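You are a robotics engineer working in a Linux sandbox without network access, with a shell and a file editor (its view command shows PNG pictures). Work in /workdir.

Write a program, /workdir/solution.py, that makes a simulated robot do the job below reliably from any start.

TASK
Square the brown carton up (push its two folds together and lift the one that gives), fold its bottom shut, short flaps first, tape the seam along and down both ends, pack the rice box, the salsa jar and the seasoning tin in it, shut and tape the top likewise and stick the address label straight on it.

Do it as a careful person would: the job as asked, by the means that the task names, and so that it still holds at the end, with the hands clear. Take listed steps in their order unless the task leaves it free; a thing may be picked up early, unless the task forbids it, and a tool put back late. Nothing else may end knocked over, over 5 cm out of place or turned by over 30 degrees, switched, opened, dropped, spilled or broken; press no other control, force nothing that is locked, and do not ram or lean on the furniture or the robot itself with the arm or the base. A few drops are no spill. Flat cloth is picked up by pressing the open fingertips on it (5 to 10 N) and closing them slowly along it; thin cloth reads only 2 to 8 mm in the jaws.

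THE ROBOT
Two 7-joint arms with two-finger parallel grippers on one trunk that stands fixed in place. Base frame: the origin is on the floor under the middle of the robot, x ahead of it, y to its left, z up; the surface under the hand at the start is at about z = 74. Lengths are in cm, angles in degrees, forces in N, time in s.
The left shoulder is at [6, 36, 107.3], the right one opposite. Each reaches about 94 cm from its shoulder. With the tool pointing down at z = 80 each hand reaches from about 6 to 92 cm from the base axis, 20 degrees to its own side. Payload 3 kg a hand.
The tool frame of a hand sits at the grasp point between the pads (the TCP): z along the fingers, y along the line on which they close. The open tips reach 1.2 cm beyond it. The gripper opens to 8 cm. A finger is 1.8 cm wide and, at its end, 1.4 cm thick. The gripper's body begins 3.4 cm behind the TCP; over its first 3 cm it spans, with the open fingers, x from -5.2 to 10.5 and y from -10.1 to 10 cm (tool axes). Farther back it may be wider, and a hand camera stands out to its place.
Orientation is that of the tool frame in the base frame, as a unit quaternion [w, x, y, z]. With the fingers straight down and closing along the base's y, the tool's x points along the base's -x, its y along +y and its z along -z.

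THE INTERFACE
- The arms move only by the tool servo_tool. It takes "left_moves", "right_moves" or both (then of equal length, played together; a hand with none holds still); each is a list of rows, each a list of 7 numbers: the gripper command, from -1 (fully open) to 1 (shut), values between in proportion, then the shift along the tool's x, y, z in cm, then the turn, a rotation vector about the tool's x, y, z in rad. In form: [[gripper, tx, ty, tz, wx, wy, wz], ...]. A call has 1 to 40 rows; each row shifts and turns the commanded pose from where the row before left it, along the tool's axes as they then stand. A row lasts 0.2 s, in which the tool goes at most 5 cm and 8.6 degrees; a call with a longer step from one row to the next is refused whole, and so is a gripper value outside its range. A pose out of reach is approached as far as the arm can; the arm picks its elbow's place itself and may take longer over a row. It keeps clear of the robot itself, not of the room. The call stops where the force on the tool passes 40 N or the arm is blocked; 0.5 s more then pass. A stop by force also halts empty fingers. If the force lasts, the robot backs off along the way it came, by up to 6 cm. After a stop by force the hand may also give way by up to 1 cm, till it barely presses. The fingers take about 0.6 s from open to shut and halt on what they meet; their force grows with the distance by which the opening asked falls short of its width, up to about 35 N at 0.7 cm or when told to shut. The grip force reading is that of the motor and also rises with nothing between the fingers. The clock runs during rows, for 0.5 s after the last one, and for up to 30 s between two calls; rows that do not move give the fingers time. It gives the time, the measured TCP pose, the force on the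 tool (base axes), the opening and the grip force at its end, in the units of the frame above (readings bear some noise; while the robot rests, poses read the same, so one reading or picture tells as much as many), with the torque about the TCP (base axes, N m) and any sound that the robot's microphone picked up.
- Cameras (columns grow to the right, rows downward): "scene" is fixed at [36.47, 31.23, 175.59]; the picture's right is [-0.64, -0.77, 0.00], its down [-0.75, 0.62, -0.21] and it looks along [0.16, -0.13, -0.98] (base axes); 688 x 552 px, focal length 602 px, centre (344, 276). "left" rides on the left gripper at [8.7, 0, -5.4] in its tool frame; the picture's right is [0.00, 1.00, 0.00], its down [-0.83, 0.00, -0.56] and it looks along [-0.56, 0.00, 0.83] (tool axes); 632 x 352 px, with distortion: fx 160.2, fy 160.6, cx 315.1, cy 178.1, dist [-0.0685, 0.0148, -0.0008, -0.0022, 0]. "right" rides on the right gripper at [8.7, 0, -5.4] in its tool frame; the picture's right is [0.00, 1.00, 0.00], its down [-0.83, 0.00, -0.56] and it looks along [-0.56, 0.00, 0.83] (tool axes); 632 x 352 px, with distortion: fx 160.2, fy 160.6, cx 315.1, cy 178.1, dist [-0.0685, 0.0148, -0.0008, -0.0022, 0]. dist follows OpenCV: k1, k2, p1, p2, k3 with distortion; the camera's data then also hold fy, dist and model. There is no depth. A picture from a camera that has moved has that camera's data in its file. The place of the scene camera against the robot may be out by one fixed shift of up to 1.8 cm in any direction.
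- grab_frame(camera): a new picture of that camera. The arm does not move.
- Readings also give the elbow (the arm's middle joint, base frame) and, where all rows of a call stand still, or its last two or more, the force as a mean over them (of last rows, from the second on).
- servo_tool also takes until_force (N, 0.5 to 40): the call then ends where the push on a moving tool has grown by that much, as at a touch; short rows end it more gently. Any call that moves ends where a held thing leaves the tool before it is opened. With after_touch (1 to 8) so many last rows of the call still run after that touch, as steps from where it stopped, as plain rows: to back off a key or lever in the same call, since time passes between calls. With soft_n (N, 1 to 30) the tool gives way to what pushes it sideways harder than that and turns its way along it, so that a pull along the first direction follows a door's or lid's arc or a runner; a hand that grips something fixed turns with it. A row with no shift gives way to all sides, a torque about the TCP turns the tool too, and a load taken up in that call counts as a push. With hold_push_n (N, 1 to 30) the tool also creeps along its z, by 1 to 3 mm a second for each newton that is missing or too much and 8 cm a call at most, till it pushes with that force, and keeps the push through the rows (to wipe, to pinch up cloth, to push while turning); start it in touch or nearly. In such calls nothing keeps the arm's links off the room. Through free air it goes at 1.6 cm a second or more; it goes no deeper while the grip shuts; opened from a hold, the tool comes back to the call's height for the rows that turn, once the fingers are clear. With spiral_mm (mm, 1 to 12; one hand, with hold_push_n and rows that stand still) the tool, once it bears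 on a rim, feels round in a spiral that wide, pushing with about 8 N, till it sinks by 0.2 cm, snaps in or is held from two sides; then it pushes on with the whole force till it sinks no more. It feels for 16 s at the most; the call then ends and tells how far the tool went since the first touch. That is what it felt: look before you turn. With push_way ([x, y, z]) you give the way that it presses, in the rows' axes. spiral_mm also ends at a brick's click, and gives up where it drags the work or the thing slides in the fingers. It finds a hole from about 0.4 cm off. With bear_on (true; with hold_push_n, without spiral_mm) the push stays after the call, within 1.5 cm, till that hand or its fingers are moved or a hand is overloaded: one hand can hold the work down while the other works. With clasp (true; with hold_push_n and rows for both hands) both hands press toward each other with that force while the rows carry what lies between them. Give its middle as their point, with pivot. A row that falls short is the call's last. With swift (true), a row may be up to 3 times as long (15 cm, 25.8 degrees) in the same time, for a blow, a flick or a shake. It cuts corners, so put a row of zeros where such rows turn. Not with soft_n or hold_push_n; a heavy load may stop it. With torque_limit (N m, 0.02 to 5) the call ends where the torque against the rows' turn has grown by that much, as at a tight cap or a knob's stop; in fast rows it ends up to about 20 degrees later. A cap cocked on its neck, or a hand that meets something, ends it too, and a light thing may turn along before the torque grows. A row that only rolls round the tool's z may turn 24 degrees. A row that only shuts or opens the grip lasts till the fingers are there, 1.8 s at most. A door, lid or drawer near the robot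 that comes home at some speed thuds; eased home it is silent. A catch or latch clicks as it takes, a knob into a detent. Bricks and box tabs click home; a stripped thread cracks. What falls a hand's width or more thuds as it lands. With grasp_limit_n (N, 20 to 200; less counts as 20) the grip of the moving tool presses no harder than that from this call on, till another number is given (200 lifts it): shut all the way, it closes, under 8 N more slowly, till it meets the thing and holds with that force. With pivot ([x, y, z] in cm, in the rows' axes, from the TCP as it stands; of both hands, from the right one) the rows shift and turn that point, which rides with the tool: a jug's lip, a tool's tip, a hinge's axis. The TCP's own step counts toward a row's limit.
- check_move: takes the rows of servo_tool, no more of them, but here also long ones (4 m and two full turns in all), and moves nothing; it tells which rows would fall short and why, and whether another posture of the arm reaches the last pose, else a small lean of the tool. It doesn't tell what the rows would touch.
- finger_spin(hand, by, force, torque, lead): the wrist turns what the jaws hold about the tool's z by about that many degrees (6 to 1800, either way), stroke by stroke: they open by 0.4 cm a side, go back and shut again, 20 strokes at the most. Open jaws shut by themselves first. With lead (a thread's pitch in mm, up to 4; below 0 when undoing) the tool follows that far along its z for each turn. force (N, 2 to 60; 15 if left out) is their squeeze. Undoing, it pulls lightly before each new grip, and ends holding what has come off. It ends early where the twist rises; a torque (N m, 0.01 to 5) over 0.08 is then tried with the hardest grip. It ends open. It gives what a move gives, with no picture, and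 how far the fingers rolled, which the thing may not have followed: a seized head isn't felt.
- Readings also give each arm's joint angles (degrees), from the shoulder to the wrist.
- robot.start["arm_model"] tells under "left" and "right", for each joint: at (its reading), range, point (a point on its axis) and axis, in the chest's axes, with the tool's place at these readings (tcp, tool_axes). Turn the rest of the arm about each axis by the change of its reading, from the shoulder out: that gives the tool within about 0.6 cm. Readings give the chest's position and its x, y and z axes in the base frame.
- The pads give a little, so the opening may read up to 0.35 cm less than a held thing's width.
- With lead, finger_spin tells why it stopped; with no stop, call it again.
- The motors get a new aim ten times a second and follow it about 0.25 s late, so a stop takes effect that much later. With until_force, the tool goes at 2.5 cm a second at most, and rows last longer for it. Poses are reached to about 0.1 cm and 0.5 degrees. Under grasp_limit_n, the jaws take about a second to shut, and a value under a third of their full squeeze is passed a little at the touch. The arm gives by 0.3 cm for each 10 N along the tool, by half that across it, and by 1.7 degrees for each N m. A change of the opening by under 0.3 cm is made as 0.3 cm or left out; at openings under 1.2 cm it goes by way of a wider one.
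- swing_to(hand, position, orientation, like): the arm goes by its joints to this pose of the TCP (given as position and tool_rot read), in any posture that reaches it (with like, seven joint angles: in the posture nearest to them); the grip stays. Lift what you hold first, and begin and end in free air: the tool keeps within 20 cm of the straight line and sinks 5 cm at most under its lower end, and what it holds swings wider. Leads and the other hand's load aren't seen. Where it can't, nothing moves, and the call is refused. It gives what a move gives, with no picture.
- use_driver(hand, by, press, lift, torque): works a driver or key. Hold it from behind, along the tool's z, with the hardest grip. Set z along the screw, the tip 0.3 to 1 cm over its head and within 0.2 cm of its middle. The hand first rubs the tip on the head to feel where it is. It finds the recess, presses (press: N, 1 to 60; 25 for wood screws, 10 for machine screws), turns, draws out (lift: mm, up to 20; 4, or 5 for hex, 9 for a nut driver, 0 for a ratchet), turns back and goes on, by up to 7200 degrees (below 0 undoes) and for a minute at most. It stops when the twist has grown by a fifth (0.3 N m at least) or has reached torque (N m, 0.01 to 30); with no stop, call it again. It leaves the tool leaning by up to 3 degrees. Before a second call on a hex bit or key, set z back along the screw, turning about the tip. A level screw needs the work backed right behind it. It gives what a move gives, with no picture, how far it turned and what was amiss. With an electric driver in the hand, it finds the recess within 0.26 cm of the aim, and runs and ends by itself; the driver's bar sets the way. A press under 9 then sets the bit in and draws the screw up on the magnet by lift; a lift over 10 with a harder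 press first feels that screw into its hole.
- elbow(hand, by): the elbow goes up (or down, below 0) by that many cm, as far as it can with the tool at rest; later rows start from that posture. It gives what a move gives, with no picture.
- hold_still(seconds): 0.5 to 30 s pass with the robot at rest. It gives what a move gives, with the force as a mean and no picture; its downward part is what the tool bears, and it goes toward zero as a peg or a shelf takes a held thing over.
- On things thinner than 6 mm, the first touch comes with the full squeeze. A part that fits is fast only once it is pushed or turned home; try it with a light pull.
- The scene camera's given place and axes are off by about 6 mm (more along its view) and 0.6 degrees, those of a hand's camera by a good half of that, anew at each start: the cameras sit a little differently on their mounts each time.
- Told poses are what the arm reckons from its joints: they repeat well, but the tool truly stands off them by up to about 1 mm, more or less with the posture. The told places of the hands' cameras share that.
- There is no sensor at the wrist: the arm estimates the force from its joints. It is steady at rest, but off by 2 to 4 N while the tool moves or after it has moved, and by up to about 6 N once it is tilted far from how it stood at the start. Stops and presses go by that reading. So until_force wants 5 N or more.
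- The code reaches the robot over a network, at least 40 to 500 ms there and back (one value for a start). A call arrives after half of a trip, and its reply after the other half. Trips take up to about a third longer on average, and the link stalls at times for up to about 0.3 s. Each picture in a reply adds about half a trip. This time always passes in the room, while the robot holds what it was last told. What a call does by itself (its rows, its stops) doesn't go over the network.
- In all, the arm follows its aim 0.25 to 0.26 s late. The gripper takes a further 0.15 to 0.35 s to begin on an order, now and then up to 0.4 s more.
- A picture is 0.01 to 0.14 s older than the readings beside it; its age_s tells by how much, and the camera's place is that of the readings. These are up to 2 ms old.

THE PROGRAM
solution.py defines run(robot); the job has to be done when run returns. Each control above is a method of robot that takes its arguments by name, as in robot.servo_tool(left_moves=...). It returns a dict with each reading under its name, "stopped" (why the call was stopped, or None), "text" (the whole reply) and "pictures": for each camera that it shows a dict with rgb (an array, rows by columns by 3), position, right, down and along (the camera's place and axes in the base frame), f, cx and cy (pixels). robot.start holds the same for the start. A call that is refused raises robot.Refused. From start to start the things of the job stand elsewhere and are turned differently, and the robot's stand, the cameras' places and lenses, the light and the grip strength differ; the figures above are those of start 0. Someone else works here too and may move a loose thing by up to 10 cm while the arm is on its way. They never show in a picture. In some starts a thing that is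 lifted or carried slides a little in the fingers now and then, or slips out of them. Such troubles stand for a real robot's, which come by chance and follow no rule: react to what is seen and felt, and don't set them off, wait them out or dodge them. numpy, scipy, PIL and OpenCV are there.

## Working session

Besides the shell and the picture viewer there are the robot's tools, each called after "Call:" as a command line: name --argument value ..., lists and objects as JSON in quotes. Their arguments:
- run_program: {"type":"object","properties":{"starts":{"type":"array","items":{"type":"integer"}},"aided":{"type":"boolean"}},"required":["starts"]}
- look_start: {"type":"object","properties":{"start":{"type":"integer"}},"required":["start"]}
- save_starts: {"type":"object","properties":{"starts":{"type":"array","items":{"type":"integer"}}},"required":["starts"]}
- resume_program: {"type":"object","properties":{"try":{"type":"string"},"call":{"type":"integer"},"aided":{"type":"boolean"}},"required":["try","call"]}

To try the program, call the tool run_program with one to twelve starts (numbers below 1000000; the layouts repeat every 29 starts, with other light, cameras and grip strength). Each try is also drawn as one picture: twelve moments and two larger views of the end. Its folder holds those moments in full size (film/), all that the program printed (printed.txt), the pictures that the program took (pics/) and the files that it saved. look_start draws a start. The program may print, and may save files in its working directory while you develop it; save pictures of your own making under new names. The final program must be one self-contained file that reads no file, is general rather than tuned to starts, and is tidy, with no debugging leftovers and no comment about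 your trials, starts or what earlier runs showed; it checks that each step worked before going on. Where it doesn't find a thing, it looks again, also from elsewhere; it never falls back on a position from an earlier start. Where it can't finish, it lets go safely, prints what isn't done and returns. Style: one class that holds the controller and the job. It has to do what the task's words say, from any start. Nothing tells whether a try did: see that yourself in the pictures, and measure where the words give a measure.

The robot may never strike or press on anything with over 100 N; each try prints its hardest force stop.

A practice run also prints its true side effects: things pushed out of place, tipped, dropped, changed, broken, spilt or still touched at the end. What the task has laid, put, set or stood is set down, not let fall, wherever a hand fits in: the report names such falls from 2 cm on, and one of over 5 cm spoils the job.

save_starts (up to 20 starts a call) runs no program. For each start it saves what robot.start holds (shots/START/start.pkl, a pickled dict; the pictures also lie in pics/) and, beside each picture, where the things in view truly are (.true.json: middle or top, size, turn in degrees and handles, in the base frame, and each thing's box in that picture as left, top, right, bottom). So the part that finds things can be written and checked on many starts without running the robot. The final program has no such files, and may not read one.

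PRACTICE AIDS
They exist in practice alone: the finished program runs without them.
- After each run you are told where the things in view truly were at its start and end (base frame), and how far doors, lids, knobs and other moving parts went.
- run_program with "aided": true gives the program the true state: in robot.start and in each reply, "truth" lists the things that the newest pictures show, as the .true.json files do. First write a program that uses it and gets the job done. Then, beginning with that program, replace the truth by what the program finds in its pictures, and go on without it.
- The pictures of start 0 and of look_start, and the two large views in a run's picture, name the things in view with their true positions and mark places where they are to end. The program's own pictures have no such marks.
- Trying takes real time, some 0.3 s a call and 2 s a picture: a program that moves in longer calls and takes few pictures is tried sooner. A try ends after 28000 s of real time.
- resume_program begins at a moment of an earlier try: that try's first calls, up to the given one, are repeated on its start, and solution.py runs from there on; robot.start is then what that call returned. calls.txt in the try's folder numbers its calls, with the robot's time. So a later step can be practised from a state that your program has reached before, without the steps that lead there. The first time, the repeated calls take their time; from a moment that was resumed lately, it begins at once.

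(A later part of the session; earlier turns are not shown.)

```bash
cd /workdir && wc -l src/*.py && ls runs | tail -15
```

```text
  163 src/a_head.py
   88 src/a_models.py
  247 src/b_sight.py
  283 src/b_ways.py
  312 src/c_motion.py
  477 src/d_job.py
 1570 total
073_start10
074_start10
075_start10
076_start12
077_start10
077_start11
077_start13
077_start15
077_start2
077_start4
077_start5
077_start6
077_start7
077_start8
078_start15
```

```bash
cd /workdir && cat src/a_head.py src/a_models.py src/b_sight.py
```

```text
"""Erect a carton, tape its bottom, pack it, tape its top and label it.

Lengths are in cm and angles in degrees. A pose is a 4 x 4 matrix, a way is a list of poses, and
a place is (x, y, yaw) on the table.
"""
import collections
import contextlib
import heapq
import itertools
import re
import time
from functools import partial

import cv2
import numpy as np
from scipy.spatial import ConvexHull
from scipy.spatial.transform import Rotation

HANDS = ("left", "right")
SIDE = {"left": 1, "right": -1}
OTHER = {"left": "right", "right": "left"}
X, Y, Z = np.eye(3)
TABLE = 74.0
HIGH = 112.0            # a hand at this height is above everything on the table
TIP = 1.2               # the fingertips reach this far beyond the TCP
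OPEN = 8.0
UNFIT = 20.0            # a plan that costs this much cannot be carried out


def shift(x=0.0, y=0.0, z=0.0):
    pose = np.eye(4)
    pose[:3, 3] = x, y, z
    return pose


def turn(axis, angle):
    pose = np.eye(4)
    pose[:3, :3] = Rotation.from_rotvec(np.asarray(axis) * np.radians(angle)).as_matrix()
    return pose


def frame(place, z=TABLE):
    return shift(place[0], place[1], z) @ turn(Z, place[2])


def pointing(fingers, camera):
    """The tool's orientation with its fingers and its camera's side along these unit vectors."""
    pose = np.eye(4)
    pose[:3, :3] = np.column_stack([camera, np.cross(fingers, camera), fingers])
    return pose


def at_height(pose, z):
    return shift(z=z - pose[2, 3]) @ pose


def apply(pose, points):
    return np.asarray(points) @ np.swapaxes(pose[..., :3, :3], -1, -2) + pose[..., None, :3, 3]


def wrap(angle, period=360):
    return (angle + period / 2) % period - period / 2


def sin(angle):
    return np.sin(np.radians(angle))


def cos(angle):
    return np.cos(np.radians(angle))


def stretch(ways, step, angle):
    """Fill in ways that are played together, so that no step or turn is longer than given."""
    filled = {hand: [way[0]] for hand, way in ways.items()}
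    for ends in zip(*(zip(way, way[1:]) for way in ways.values())):
        moves = [(b[:3, 3] - a[:3, 3], Rotation.from_matrix(a[:3, :3].T @ b[:3, :3]).as_rotvec())
                 for a, b in ends]
        count = int(np.ceil(max(max(np.linalg.norm(move) / step, np.degrees(np.linalg.norm(spin)) / angle)
                                for move, spin in moves) - 1e-6)) or 1
        shares = np.arange(1, count + 1)[:, None] / count
        for way, (a, _), (move, spin) in zip(filled.values(), ends, moves):
            poses = np.tile(a, (count, 1, 1))
            poses[:, :3, 3] += shares * move
            poses[:, :3, :3] = a[:3, :3] @ Rotation.from_rotvec(shares * spin).as_matrix()
            way.extend(poses)
    return {hand: np.array(way) for hand, way in filled.items()}


def jacobian(tool, points, axes):
    """The tool's shift in metres and its turn, for a turn of each joint."""
    return np.concatenate([np.cross(axes, tool[:, None, :3, 3] - points) / 100, axes], 2)


def stray(poses):
    """How far a swing through these poses leaves the straight line, as a share of what the robot allows."""
    points = poses[..., :3, 3]
    line = np.linspace(points[..., 0, :], points[..., -1, :], points.shape[-2], axis=-2)
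    return np.maximum(np.linalg.norm(points - line, axis=-1).max(-1) / 20, (line[..., 2].min(-1) - points[..., 2].min(-1)) / 5)


def block(pose, low, high):
    """An obstacle: a box between two corners in the axes of a pose."""
    low, high = np.array(low, float), np.array(high, float)
    return np.linalg.inv(pose @ shift(*(low + high) / 2)), (high - low) / 2


def clearance(balls, blocks):
    """The gap between each ball (x, y, z, radius) and the nearest block."""
    gap = np.full(balls.shape[:-1], 99.0)
    for inverse, half in blocks:
        out = np.abs(balls[..., :3] @ inverse[:3, :3].T + inverse[:3, 3]) - half
        gap = np.minimum(gap, np.linalg.norm(np.maximum(out, 0), axis=-1) + np.minimum(out.max(-1), 0))
    return gap - balls[..., 3]


def apart(first, second):
    """The least gap between two sets of balls as they move."""
    a, b = first[:, :, None], second[:, None]
    return (np.linalg.norm(a[..., :3] - b[..., :3], axis=-1) - a[..., 3] - b[..., 3]).min()


def crowding(gap, wanted):
    """A cost that rises as a gap falls below the wanted one, and rules out an overlap."""
    return 4 * np.clip(1 - gap / wanted, 0, None) ** 2 + UNFIT * (gap < 0)


def cheapest(options):
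    """The best of some (choice, costs), or None.

    The costs are iterators, read only as far as needed. The longer the search lasts, the more it
    favours the options that it knows most about.
    """
    heaps = collections.defaultdict(list)
    heaps[0] = sorted((next(costs), index, choice, costs) for index, (choice, costs) in enumerate(options))
    begun = time.process_time()
    while any(heaps.values()) and time.process_time() < begun + 150:
        haste = 0.4 + (time.process_time() - begun) / 12
        depth = min((depth for depth in heaps if heaps[depth]), key=lambda depth: heaps[depth][0][0] - haste * depth)
        total, index, choice, costs = heapq.heappop(heaps[depth])
        if total < UNFIT:
            cost = next(costs, None)
            if cost is None:
                return choice
            heapq.heappush(heaps[depth + 1], (total + cost, index, choice, costs))
    return None


def hand_balls(poses, opening=OPEN, load=()):
    """Balls that fill the gripper, its camera, the wrist and a load at each of the poses."""
    balls = [(0, y, z, radius) for y in np.linspace(-8.1, 8.1, 7) for z, radius in ((-5.5, 2.1), (-9, 2.5))]
    balls += [(-3.5, 0, -6.5, 1.9), (8.9, 0, -6.8, 2.0), (5, 0, -9, 1.4),
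              (0, 0, -14, 4.6), (0, 0, -19, 4.8), (0, 0, -24, 4.8)]
    for side in (1, -1):
        balls += [(0, side * (opening / 2 + out), z, radius)
                  for out, z, radius in ((0.6, 0.3, 0.9), (0.8, -1.0, 0.95), (1.5, -2.4, 1.2))]
    return placed(np.asarray(poses), np.array([*balls, *load]))


def placed(poses, balls):
    centres = apply(poses, balls[:, :3])
    return np.concatenate([centres, np.broadcast_to(balls[:, 3:], centres.shape[:-1] + (1,))], -1)



def box(xs, ys, zs):
    return np.array(list(itertools.product(xs, ys, zs)), float)


def drum(x, y, radius, zs):
    return np.array([(x + radius * cos(a), y + radius * sin(a), z) for a in range(0, 360, 15) for z in zs])


def both_ways(half):
    return -half, half


def bounds(name):
    points = np.concatenate([points for _, points in MODELS[name]])
    return points.min(0), points.max(0)


def lattice(low, high):
    """Small balls that fill a box."""
    points = box(*(np.linspace(a, b, 2 + int((b - a) / 3)) for a, b in zip(low, high)))
    return np.c_[points, np.zeros(len(points))]


def blocks_of(name, place):
    if name == "leaflet":
        return [block(frame(place) @ LEAFLET, (0, -21.5, -20), (25, 21.5, 31))]
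    if name == "jar":
        return [block(frame(place) @ turn(Z, a), (-2.7, -1.5, -5), (2.7, 1.5, 7)) for a in (0, 60, 120)]
    return [block(frame(place), points.min(0) - 5 * Z * (points[:, 2].min() < 2), points.max(0))
            for _, points in MODELS[name]]


def carton(hinge, short, long):
    """The standing carton, with its upper flaps folded in by these angles."""
    parts = [box(both_ways(LONG + SKIN), both_ways(WIDE + SKIN), (0, hinge + SKIN))]
    for side in (1, -1):
        parts.append(np.concatenate([box((side * (LONG - out * sin(short)),), both_ways(WIDE - 0.3),
                                         (hinge - 0.35 + out * cos(short),)) for out in (0, FLAP)]))
        parts.append(np.concatenate([box(both_ways(LONG - 0.2), (side * (WIDE - out * sin(long)),),
                                         (hinge + out * cos(long),)) for out in (0, FLAP)]))
    return [("card", part) for part in parts]


LONG, WIDE = 11.65, 8.2             # from the carton's middle to the hinges of its short and long flaps
WALL, FLAP = 10.1, 8.05             # the height of its walls and of its flaps
UPTURNED, UPRIGHT = 18.2, 10.4      # the height of the upper hinges, upside down and the right way up
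SKIN = 0.15                         # its outer faces lie this far outside the hinges
PAD_EDGE = [(0.76, 5.0, 0.95), (0.76, 5.0, -0.44), (-0.98, 5.0, -0.44)]     # of the open finger at +y
RIM = 0.8
LEAFLET = shift(-9.6) @ turn(Y, 34)     # the leaflet leans back from its lower edge

# Hue (or None), saturation and brightness of each colour, where the table's grey has brightness 1.
COLOURS = {"brown": ((15, 38), (0.24, 0.9), (0.2, 9)), "card": ((15, 46), (0.2, 1.1), (-0.1, 9)),
           "yellow": ((35, 55), (0.45, 2), (0.3, 9)),
           "gold": ((33, 58), (0.28, 2), (0.3, 9)), "red": ((-18, 14), (0.36, 2), (0.2, 9)),
           "orange": ((16, 36), (0.45, 2), (0.3, 9)), "green": ((85, 175), (0.22, 2), (-1, 9)),
           "white": (None, (-1, 0.25), (1.25, 9)), "silver": (None, (-1, 0.28), (1.22, 99)),
           "slate": ((170, 280), (-0.02, 0.6), (-1, 0.9)), "dark": (None, (-1, 0.45), (-1, 0.5))}

# A model is a list of convex parts, each in front of those before it, with the colours that it may show.
MODELS = {
    "flat": [("brown", box(both_ways(13.1), both_ways(19.5), (0.3, 0.9)))],
    "tall": [("card", box(both_ways(13.1), both_ways(WIDE + SKIN), (0, 2 * (LONG + SKIN))))],
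    "tube": carton(UPTURNED, 0, 0), "bottom folded": carton(UPTURNED, 90, 46),
    "bottom taped": carton(UPTURNED, 90, 90),
    "on its side": [("card", box((-13.1, 5.3), both_ways(WIDE + SKIN), (0, 2 * (LONG + SKIN))))],
    "open": carton(UPRIGHT, 0, 0), "spread": carton(UPRIGHT, -41, -19),
    "top folded": carton(UPRIGHT, 60, 46), "top taped": carton(UPRIGHT, 90, 90),
    "rice": [("yellow", box(both_ways(5.25), both_ways(2.0), (0, 7.2)))],
    "jar": [("red white", drum(0, 0, 2.7, (0, 5.8))), ("gold white", drum(0, 0, 2.6, (6.0, 7.0)))],
    "tin": [("green silver", box(both_ways(2.8), both_ways(1.7), (0, 7.0))),
            ("silver", box(both_ways(2.8), both_ways(1.7), (7.0, 7.4)))],
    "gun": [("red", box((-15.2, -2.4), (-2.8, -0.6), (1.3, 4.5))),
            ("orange dark", np.r_[drum(14.2, -5.15, 1.1, (0.9, 5.3)), box((6.0,), (2.0,), (0.9, 5.3))]),
            ("orange", drum(3.6, 0.9, 5.3, (0.9, 5.4))), ("red", drum(3.6, 0.9, 3.8, (5.5,)))],
    "label": [("slate dark", box((-3.3, 8.5), both_ways(6.0), (0, 7.4))),
              ("white", box(both_ways(5.7), both_ways(3.8), (7.5,)))],
    "stuck label": [("white", box(both_ways(5.7), both_ways(3.8), (UPRIGHT + SKIN,)))],
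    "leaflet": [(colour, apply(LEAFLET, box((0,), ys, zs))) for colour, ys, zs in (
        ("white", both_ways(21), (0, 10)), ("brown", (-4.4, 4.4), (2.3, 7.8)), ("brown", (-18.5, -9), (1.2, 8.2)))],
}
GOODS = "rice", "jar", "tin"
THINGS = "leaflet", "gun", "label", *GOODS
SEEN, WELL_SEEN = 0.1, 0.4      # the merits of a fit that shows a thing, and of one that leaves no doubt
YAWS = {"jar": (0,), "flat": range(0, 180, 15), "rice": range(0, 180, 20), "tin": range(0, 180, 30),
        "leaflet": range(-75, 76, 15)}


def project(view, points):
    """The pixels at which a view shows points."""
    local = apply(np.linalg.inv(view["eye"]), np.reshape(points, (-1, 3)))
    x, y = np.clip(local[:, :2] / np.maximum(local[:, 2:], 1e-3), -2.6, 2.6).T
    k1, k2, p1, p2, k3 = view["dist"]
    r2 = x * x + y * y
    gain = 1 + r2 * (k1 + r2 * (k2 + r2 * k3))
    u = view["cx"] + view["f"] * (x * gain + 2 * p1 * x * y + p2 * (r2 + 2 * x * x))
    v = view["cy"] + view["fy"] * (y * gain + 2 * p2 * x * y + p1 * (r2 + 2 * y * y))
    return np.stack([u, v], -1).reshape(np.shape(points)[:-1] + (2,)).astype(np.float32)


def sample(image, pixels):
    return cv2.remap(image, pixels, None, cv2.INTER_LINEAR)


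def rays(view, pixels):
    lens = np.array([[view["f"], 0, view["cx"]], [0, view["fy"], view["cy"]], [0, 0, 1]])
    flat = cv2.undistortPoints(np.float64(pixels).reshape(-1, 1, 2), lens, np.float64(view["dist"]))[:, 0]
    out = np.c_[flat, np.ones(len(flat))] @ view["eye"][:3, :3].T
    return (out / np.linalg.norm(out, axis=1, keepdims=True)).reshape(np.shape(pixels)[:-1] + (3,))


def level(view, points, z):
    """Where the lines of sight to points cross the height z."""
    eye = view["eye"][:3, 3]
    return eye[:2] + (points[:, :2] - eye[:2]) * (z - eye[2]) / np.minimum(points[:, 2:] - eye[2], -1e-3)


def make_view(picture, correction=(0, 0, 0)):
    eye = shift(*np.add(picture["position"], correction))
    eye[:3, :3] = np.column_stack([picture["right"], picture["down"], picture["along"]])
    return dict(picture, eye=eye, rgb=np.float32(picture["rgb"]))


def mount_error(picture, tool):
    """How far a hand's camera sits from its told place, by where the open fingers' dark pads end."""
    view = make_view(picture)
    light = np.log(cv2.GaussianBlur(view["rgb"].mean(2), (0, 0), 0.8) + 20)
    corners = np.array(PAD_EDGE)
    shares = np.linspace(0.1, 0.9, 9)[:, None, None]
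    edge = (corners[:-1] + shares * np.diff(corners, axis=0)).reshape(-1, 3)
    edge = np.r_[edge, edge * (1, -1, 1)]
    outward = np.float32(np.sign(edge[:, 1:2]) * (1.6, 0))
    best = np.zeros(3)
    for step in (0.1, 0.02):
        errors = best + step * np.array(list(itertools.product(range(-11, 12), repeat=3)))
        pixels = project(view, apply(tool, edge - errors[:, None]))
        contrast = sample(light, pixels + outward) - sample(light, pixels - outward)
        best = errors[np.argmax(np.tanh(contrast / 0.7).sum(1))]
    return best


def prepare_view(view, balls):
    """Mark what the robot hides, and scale the colours so that the table's grey becomes 1."""
    height, width = view["rgb"].shape[:2]
    sight = rays(view, np.dstack(np.meshgrid(np.arange(1.5, width, 4), np.arange(1.5, height, 4))))
    towards = balls[:, :3] - view["eye"][:3, 3]
    spare = (towards ** 2).sum(1) - (balls[:, 3] + 0.4) ** 2
    hidden = (sight @ towards[spare > 4].T > np.sqrt(spare[spare > 4])).any(-1) | (sight[..., 2] > -0.3)
    view["seen"] = cv2.resize(np.float32(~hidden), (width, height))
    colours = cv2.resize(view["rgb"], hidden.shape[::-1], interpolation=cv2.INTER_AREA)
    greys = colours[~hidden & (sight[..., 2] < -0.6)]
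    greys = greys[(greys.min(1) > 0.78 * greys.max(1)) & (greys.mean(1) > 55)]
    if len(greys) > 50:
        view["rgb"] = view["rgb"] / np.float32(np.median(greys, 0))
    return view


def evidence(rgb, colours):
    """How well each pixel has one of the named colours, from -1 to 1."""
    hue, saturation, brightness = cv2.split(cv2.cvtColor(rgb, cv2.COLOR_RGB2HSV))
    best = np.full_like(hue, -1)
    for colour in colours.split():
        hues, saturations, values = COLOURS[colour]
        value = brightness
        if colour == "silver":      # it differs from the table next to it only by a little more red
            value = (rgb[..., 0] / np.median(np.r_[rgb[..., 0][(saturation < 0.2) & (value > 0.7)], 1])) ** 2
        margins = [(saturation - saturations[0]) / 0.1, (saturations[1] - saturation) / 0.1,
                   (value - values[0]) / 0.2, (values[1] - value) / 0.15]
        if hues:
            margins.append((np.ptp(hues) / 2 - np.abs(wrap(hue - np.mean(hues)))) / 4)
        best = np.maximum(best, np.min(margins, 0))
    return np.float32(np.minimum(best, 1))


def outlines(view, model, place, z):
    pose = frame(place)
    return [level(view, apply(pose, points), z) for _, points in model]


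def matcher(views, model, places, reach, scale):
    """A function that tells how well a model matches the views, within a reach of these places.

    Each view is laid out flat at the model's top, with `scale` pixels to the cm. The model is painted
    on it part by part, with a rim round it that should have none of its colours.
    """
    z = TABLE + max(points[:, 2].max() for _, points in model)
    colours, sheets = list(dict(model)), []
    for view in views:
        cover = np.concatenate([np.concatenate(outlines(view, model, place, z)) for place in places])
        low, high = cover.min(0) - reach, cover.max(0) + reach
        xs, ys = np.meshgrid(*(np.arange(a, min(b, a + 120), 1 / scale) for a, b in zip(low, high)))
        pixels = project(view, np.dstack([xs, ys, np.full_like(xs, z)]))
        rgb, seen = sample(view["rgb"], pixels), sample(view["seen"], pixels)
        maps = [evidence(rgb, colour) * seen for colour in colours]
        weight = 1 / np.sum((view["eye"][:3, 3] - (*places[0][:2], z)) ** 2)
        sheets.append((view, low, weight, seen, [-np.max(maps, 0), *maps]))

    def match(place):
        """For the rim and for each colour: the evidence in it, the area that is seen, and its whole area."""
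        totals = np.zeros((len(colours) + 1, 3))
        for view, low, weight, seen, maps in sheets:
            canvas = np.zeros(seen.shape, np.uint8)
            hulls = [cv2.convexHull(np.int32(np.round((outline - low) * scale * 16)))
                     for outline in outlines(view, model, place, z)]
            cv2.polylines(canvas, hulls, True, 1, int(2 * RIM * scale), shift=4)
            for (colour, _), hull in zip(model, hulls):
                cv2.fillConvexPoly(canvas, hull, colours.index(colour) + 2, shift=4)
            for index, values in enumerate(maps):
                mask = cv2.compare(canvas, index + 1, cv2.CMP_EQ)
                area = weight * cv2.countNonZero(mask)
                totals[index] += area * cv2.mean(values, mask)[0], area * cv2.mean(seen, mask)[0], area
        return totals

    return match


def climb(score, place, steps, rounds):
    """Go uphill from a place, with steps that are halved so many times."""
    place, steps, best = np.array(place, float), np.array(steps, float), score(place)
    for _ in range(rounds):
        for _ in range(8):
            start = best
            for move in np.r_[np.diag(steps), -np.diag(steps)]:
                value = score(place + move) if move.any() else best
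                if value > best:
                    place, best = place + move, value
            if best == start:
                break
        steps /= 2
    return place


def fit(views, name, starts, fine=True):
    """Fit a thing's model to the views from some places: the best place, and its merit up to 1."""
    model = MODELS[name]
    size = np.ptp(np.concatenate([points for _, points in model])[:, :2], axis=0).max()
    lever = 0 if name == "jar" else 115 / size
    stages = [(4 + size / 6, 2 + 16 / size, 0.6 + size / 30, 3), (2.5, 4 + 60 / size, 0.3, 4)]
    for reach, scale, step, rounds in stages[:1 + fine]:
        match = matcher(views, model, starts, reach, scale)

        def score(place):
            totals = match(place).sum(0)
            return totals[0] / (totals[2] + 1e-9)

        ends = [climb(score, start, (step, step, step * lever), rounds) for start in sorted(starts, key=score)[-2:]]
        starts = [max(ends, key=score)]
    x, y, yaw = starts[0]
    totals = match(starts[0])
    rim, body = totals[0], totals[1:].sum(0)
    parts = totals[1:, 0] / (totals[1:, 1] + 0.03 * body[2] + 1e-9)
    merit = (rim[0] / (rim[1] + 1e-9) + body[0] / (body[1] + 1e-9) + parts.min()) / 3
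    return np.array([x, y, wrap(yaw)]), merit * min(1, 2.5 * body[1] / (body[2] + 1e-9))


def search(views, name, centre, radius, blocks):
    """Fit a thing from patches within a radius and outside the blocks: the best place and its merit."""
    xs, ys = np.meshgrid(*(np.arange(c - radius, c + radius, 0.4) for c in centre[:2]))
    found = []
    for colours, points in MODELS[name]:
        colour = colours.split()[0]
        middle, expected = points.mean(0), cv2.contourArea(cv2.convexHull(np.float32(points[:, :2])))
        patches, tried = [], []
        for view in views if colour != "silver" else ():
            pixels = project(view, np.dstack([xs, ys, np.full_like(xs, TABLE + middle[2])]))
            mask = evidence(sample(view["rgb"], pixels), colour) * sample(view["seen"], pixels) > 0
            mask = cv2.morphologyEx(np.uint8(mask), cv2.MORPH_CLOSE, np.ones((3, 3), np.uint8))
            _, _, stats, centres = cv2.connectedComponentsWithStats(mask)
            patches += zip(np.abs(np.log(0.16 * stats[1:, 4] / expected)), (xs[0, 0], ys[0, 0]) + 0.4 * centres[1:])
        for misfit, spot in sorted(patches, key=lambda patch: patch[0]):
            free = 25 < np.linalg.norm(spot) < 115 and clearance(np.array([*spot, TABLE + 0.5, 0]), blocks) > 0
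            if free and misfit < 2 and len(tried) < 10 and all(np.linalg.norm(spot - other) > 2 for other in tried):
                tried.append(spot)
                found.append(fit(views, name, [(*spot - apply(turn(Z, yaw), [middle])[0, :2], yaw)
                                               for yaw in YAWS.get(name, range(0, 360, 20))], False))
    if not found:
        return None, -1
    return fit(views, name, [max(found, key=lambda item: item[1])[0]])


def flat_turn(views, place):
    """0 if the flat carton shows the slots between its flaps left of its middle, else 180."""
    xs, ys = np.meshgrid(np.r_[-12:-6:0.3, 6:12:0.3], np.arange(2, 5, 0.1))
    depths = []
    for yaw in (0, 180):
        points = apply(frame(place) @ turn(Z, yaw), np.dstack([xs, ys, np.full_like(xs, 0.9)]))
        lines = [sample(view["rgb"], project(view, points)).mean((1, 2)) for view in views]
        depths.append(sum(1 - line.min() / np.median(line) for line in lines))
    return 0 if depths[0] > depths[1] else 180


def shows_tape(views, pose, line):
    """Whether each point (x, z) of a line in the carton's frame is more orange than the card on both sides."""
    points = np.array([apply(pose, [(x, y, z) for y in (-1.2, -0.6, 0.6, 1.2, -5.5, -4.5, 4.5, 5.5)]) for x, z in line])
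    found = np.zeros(len(line), bool)
    for view in views:
        rgb = sample(view["rgb"], project(view, points)) + 0.02
        tint = np.log(rgb[..., 0] / rgb[..., 2])
        found |= np.median(tint[:, :4], 1) - np.median(tint[:, 4:], 1) > 0.09
    return found.all()


def table_edge(views, points, angles):
    """The table's edge beyond the points in one of some directions: (direction, distance), or None."""
    best, found = 0.45, None
    for angle in angles:
        local = apply(turn(Z, -angle), points)
        along, out = np.meshgrid(np.linspace(local[:, 1].min(), local[:, 1].max(), 80), local[:, 0].max() + np.arange(-5, 30, 0.5))
        grid = apply(turn(Z, angle), np.dstack([out, along, np.full_like(out, TABLE)]))
        steps, seen = 0, 0
        for view in views:
            pixels = project(view, grid)
            rgb, shown = np.log(sample(view["rgb"], pixels) + 0.1), sample(view["seen"], pixels) > 0.99
            shown = shown[:-3] & shown[3:]
            grey = (np.ptp(rgb[:-3], axis=-1) < 0.25) & (np.abs(rgb[:-3].mean(-1)) < 0.6)
            steps += (shown * grey * np.minimum(np.abs(rgb[3:] - rgb[:-3]).max(-1) / 0.3, 1) ** 2).sum(1)
            seen += shown.sum(1)
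        scores = np.convolve(steps / (seen + 10), np.ones(3) / 3, "same")
        if scores.max() > best:
            best, found = scores.max(), (angle, out[scores.argmax(), 0] + 0.75)
    return found


def table_of(views, places):
    """The table as half planes (a, b, c) with ax + by + c < 0; where no edge is seen, the things bound it."""
    points = np.concatenate([apply(frame(place), points) for name, place in places.items() if name != "leaflet"
                             for _, points in MODELS[name]])
    near = table_edge(views, points, np.degrees(np.arctan2(*-places["flat"][1::-1])) + np.arange(-50, 50))
    if near is None:
        return ConvexHull(points[:, :2]).equations
    edges = [table_edge(views, points, [angle]) or (angle, apply(turn(Z, -angle), points)[:, 0].max())
             for angle in near[0] + np.arange(0, 360, 90)]
    return np.array([(cos(angle), sin(angle), -distance) for angle, distance in edges])
```

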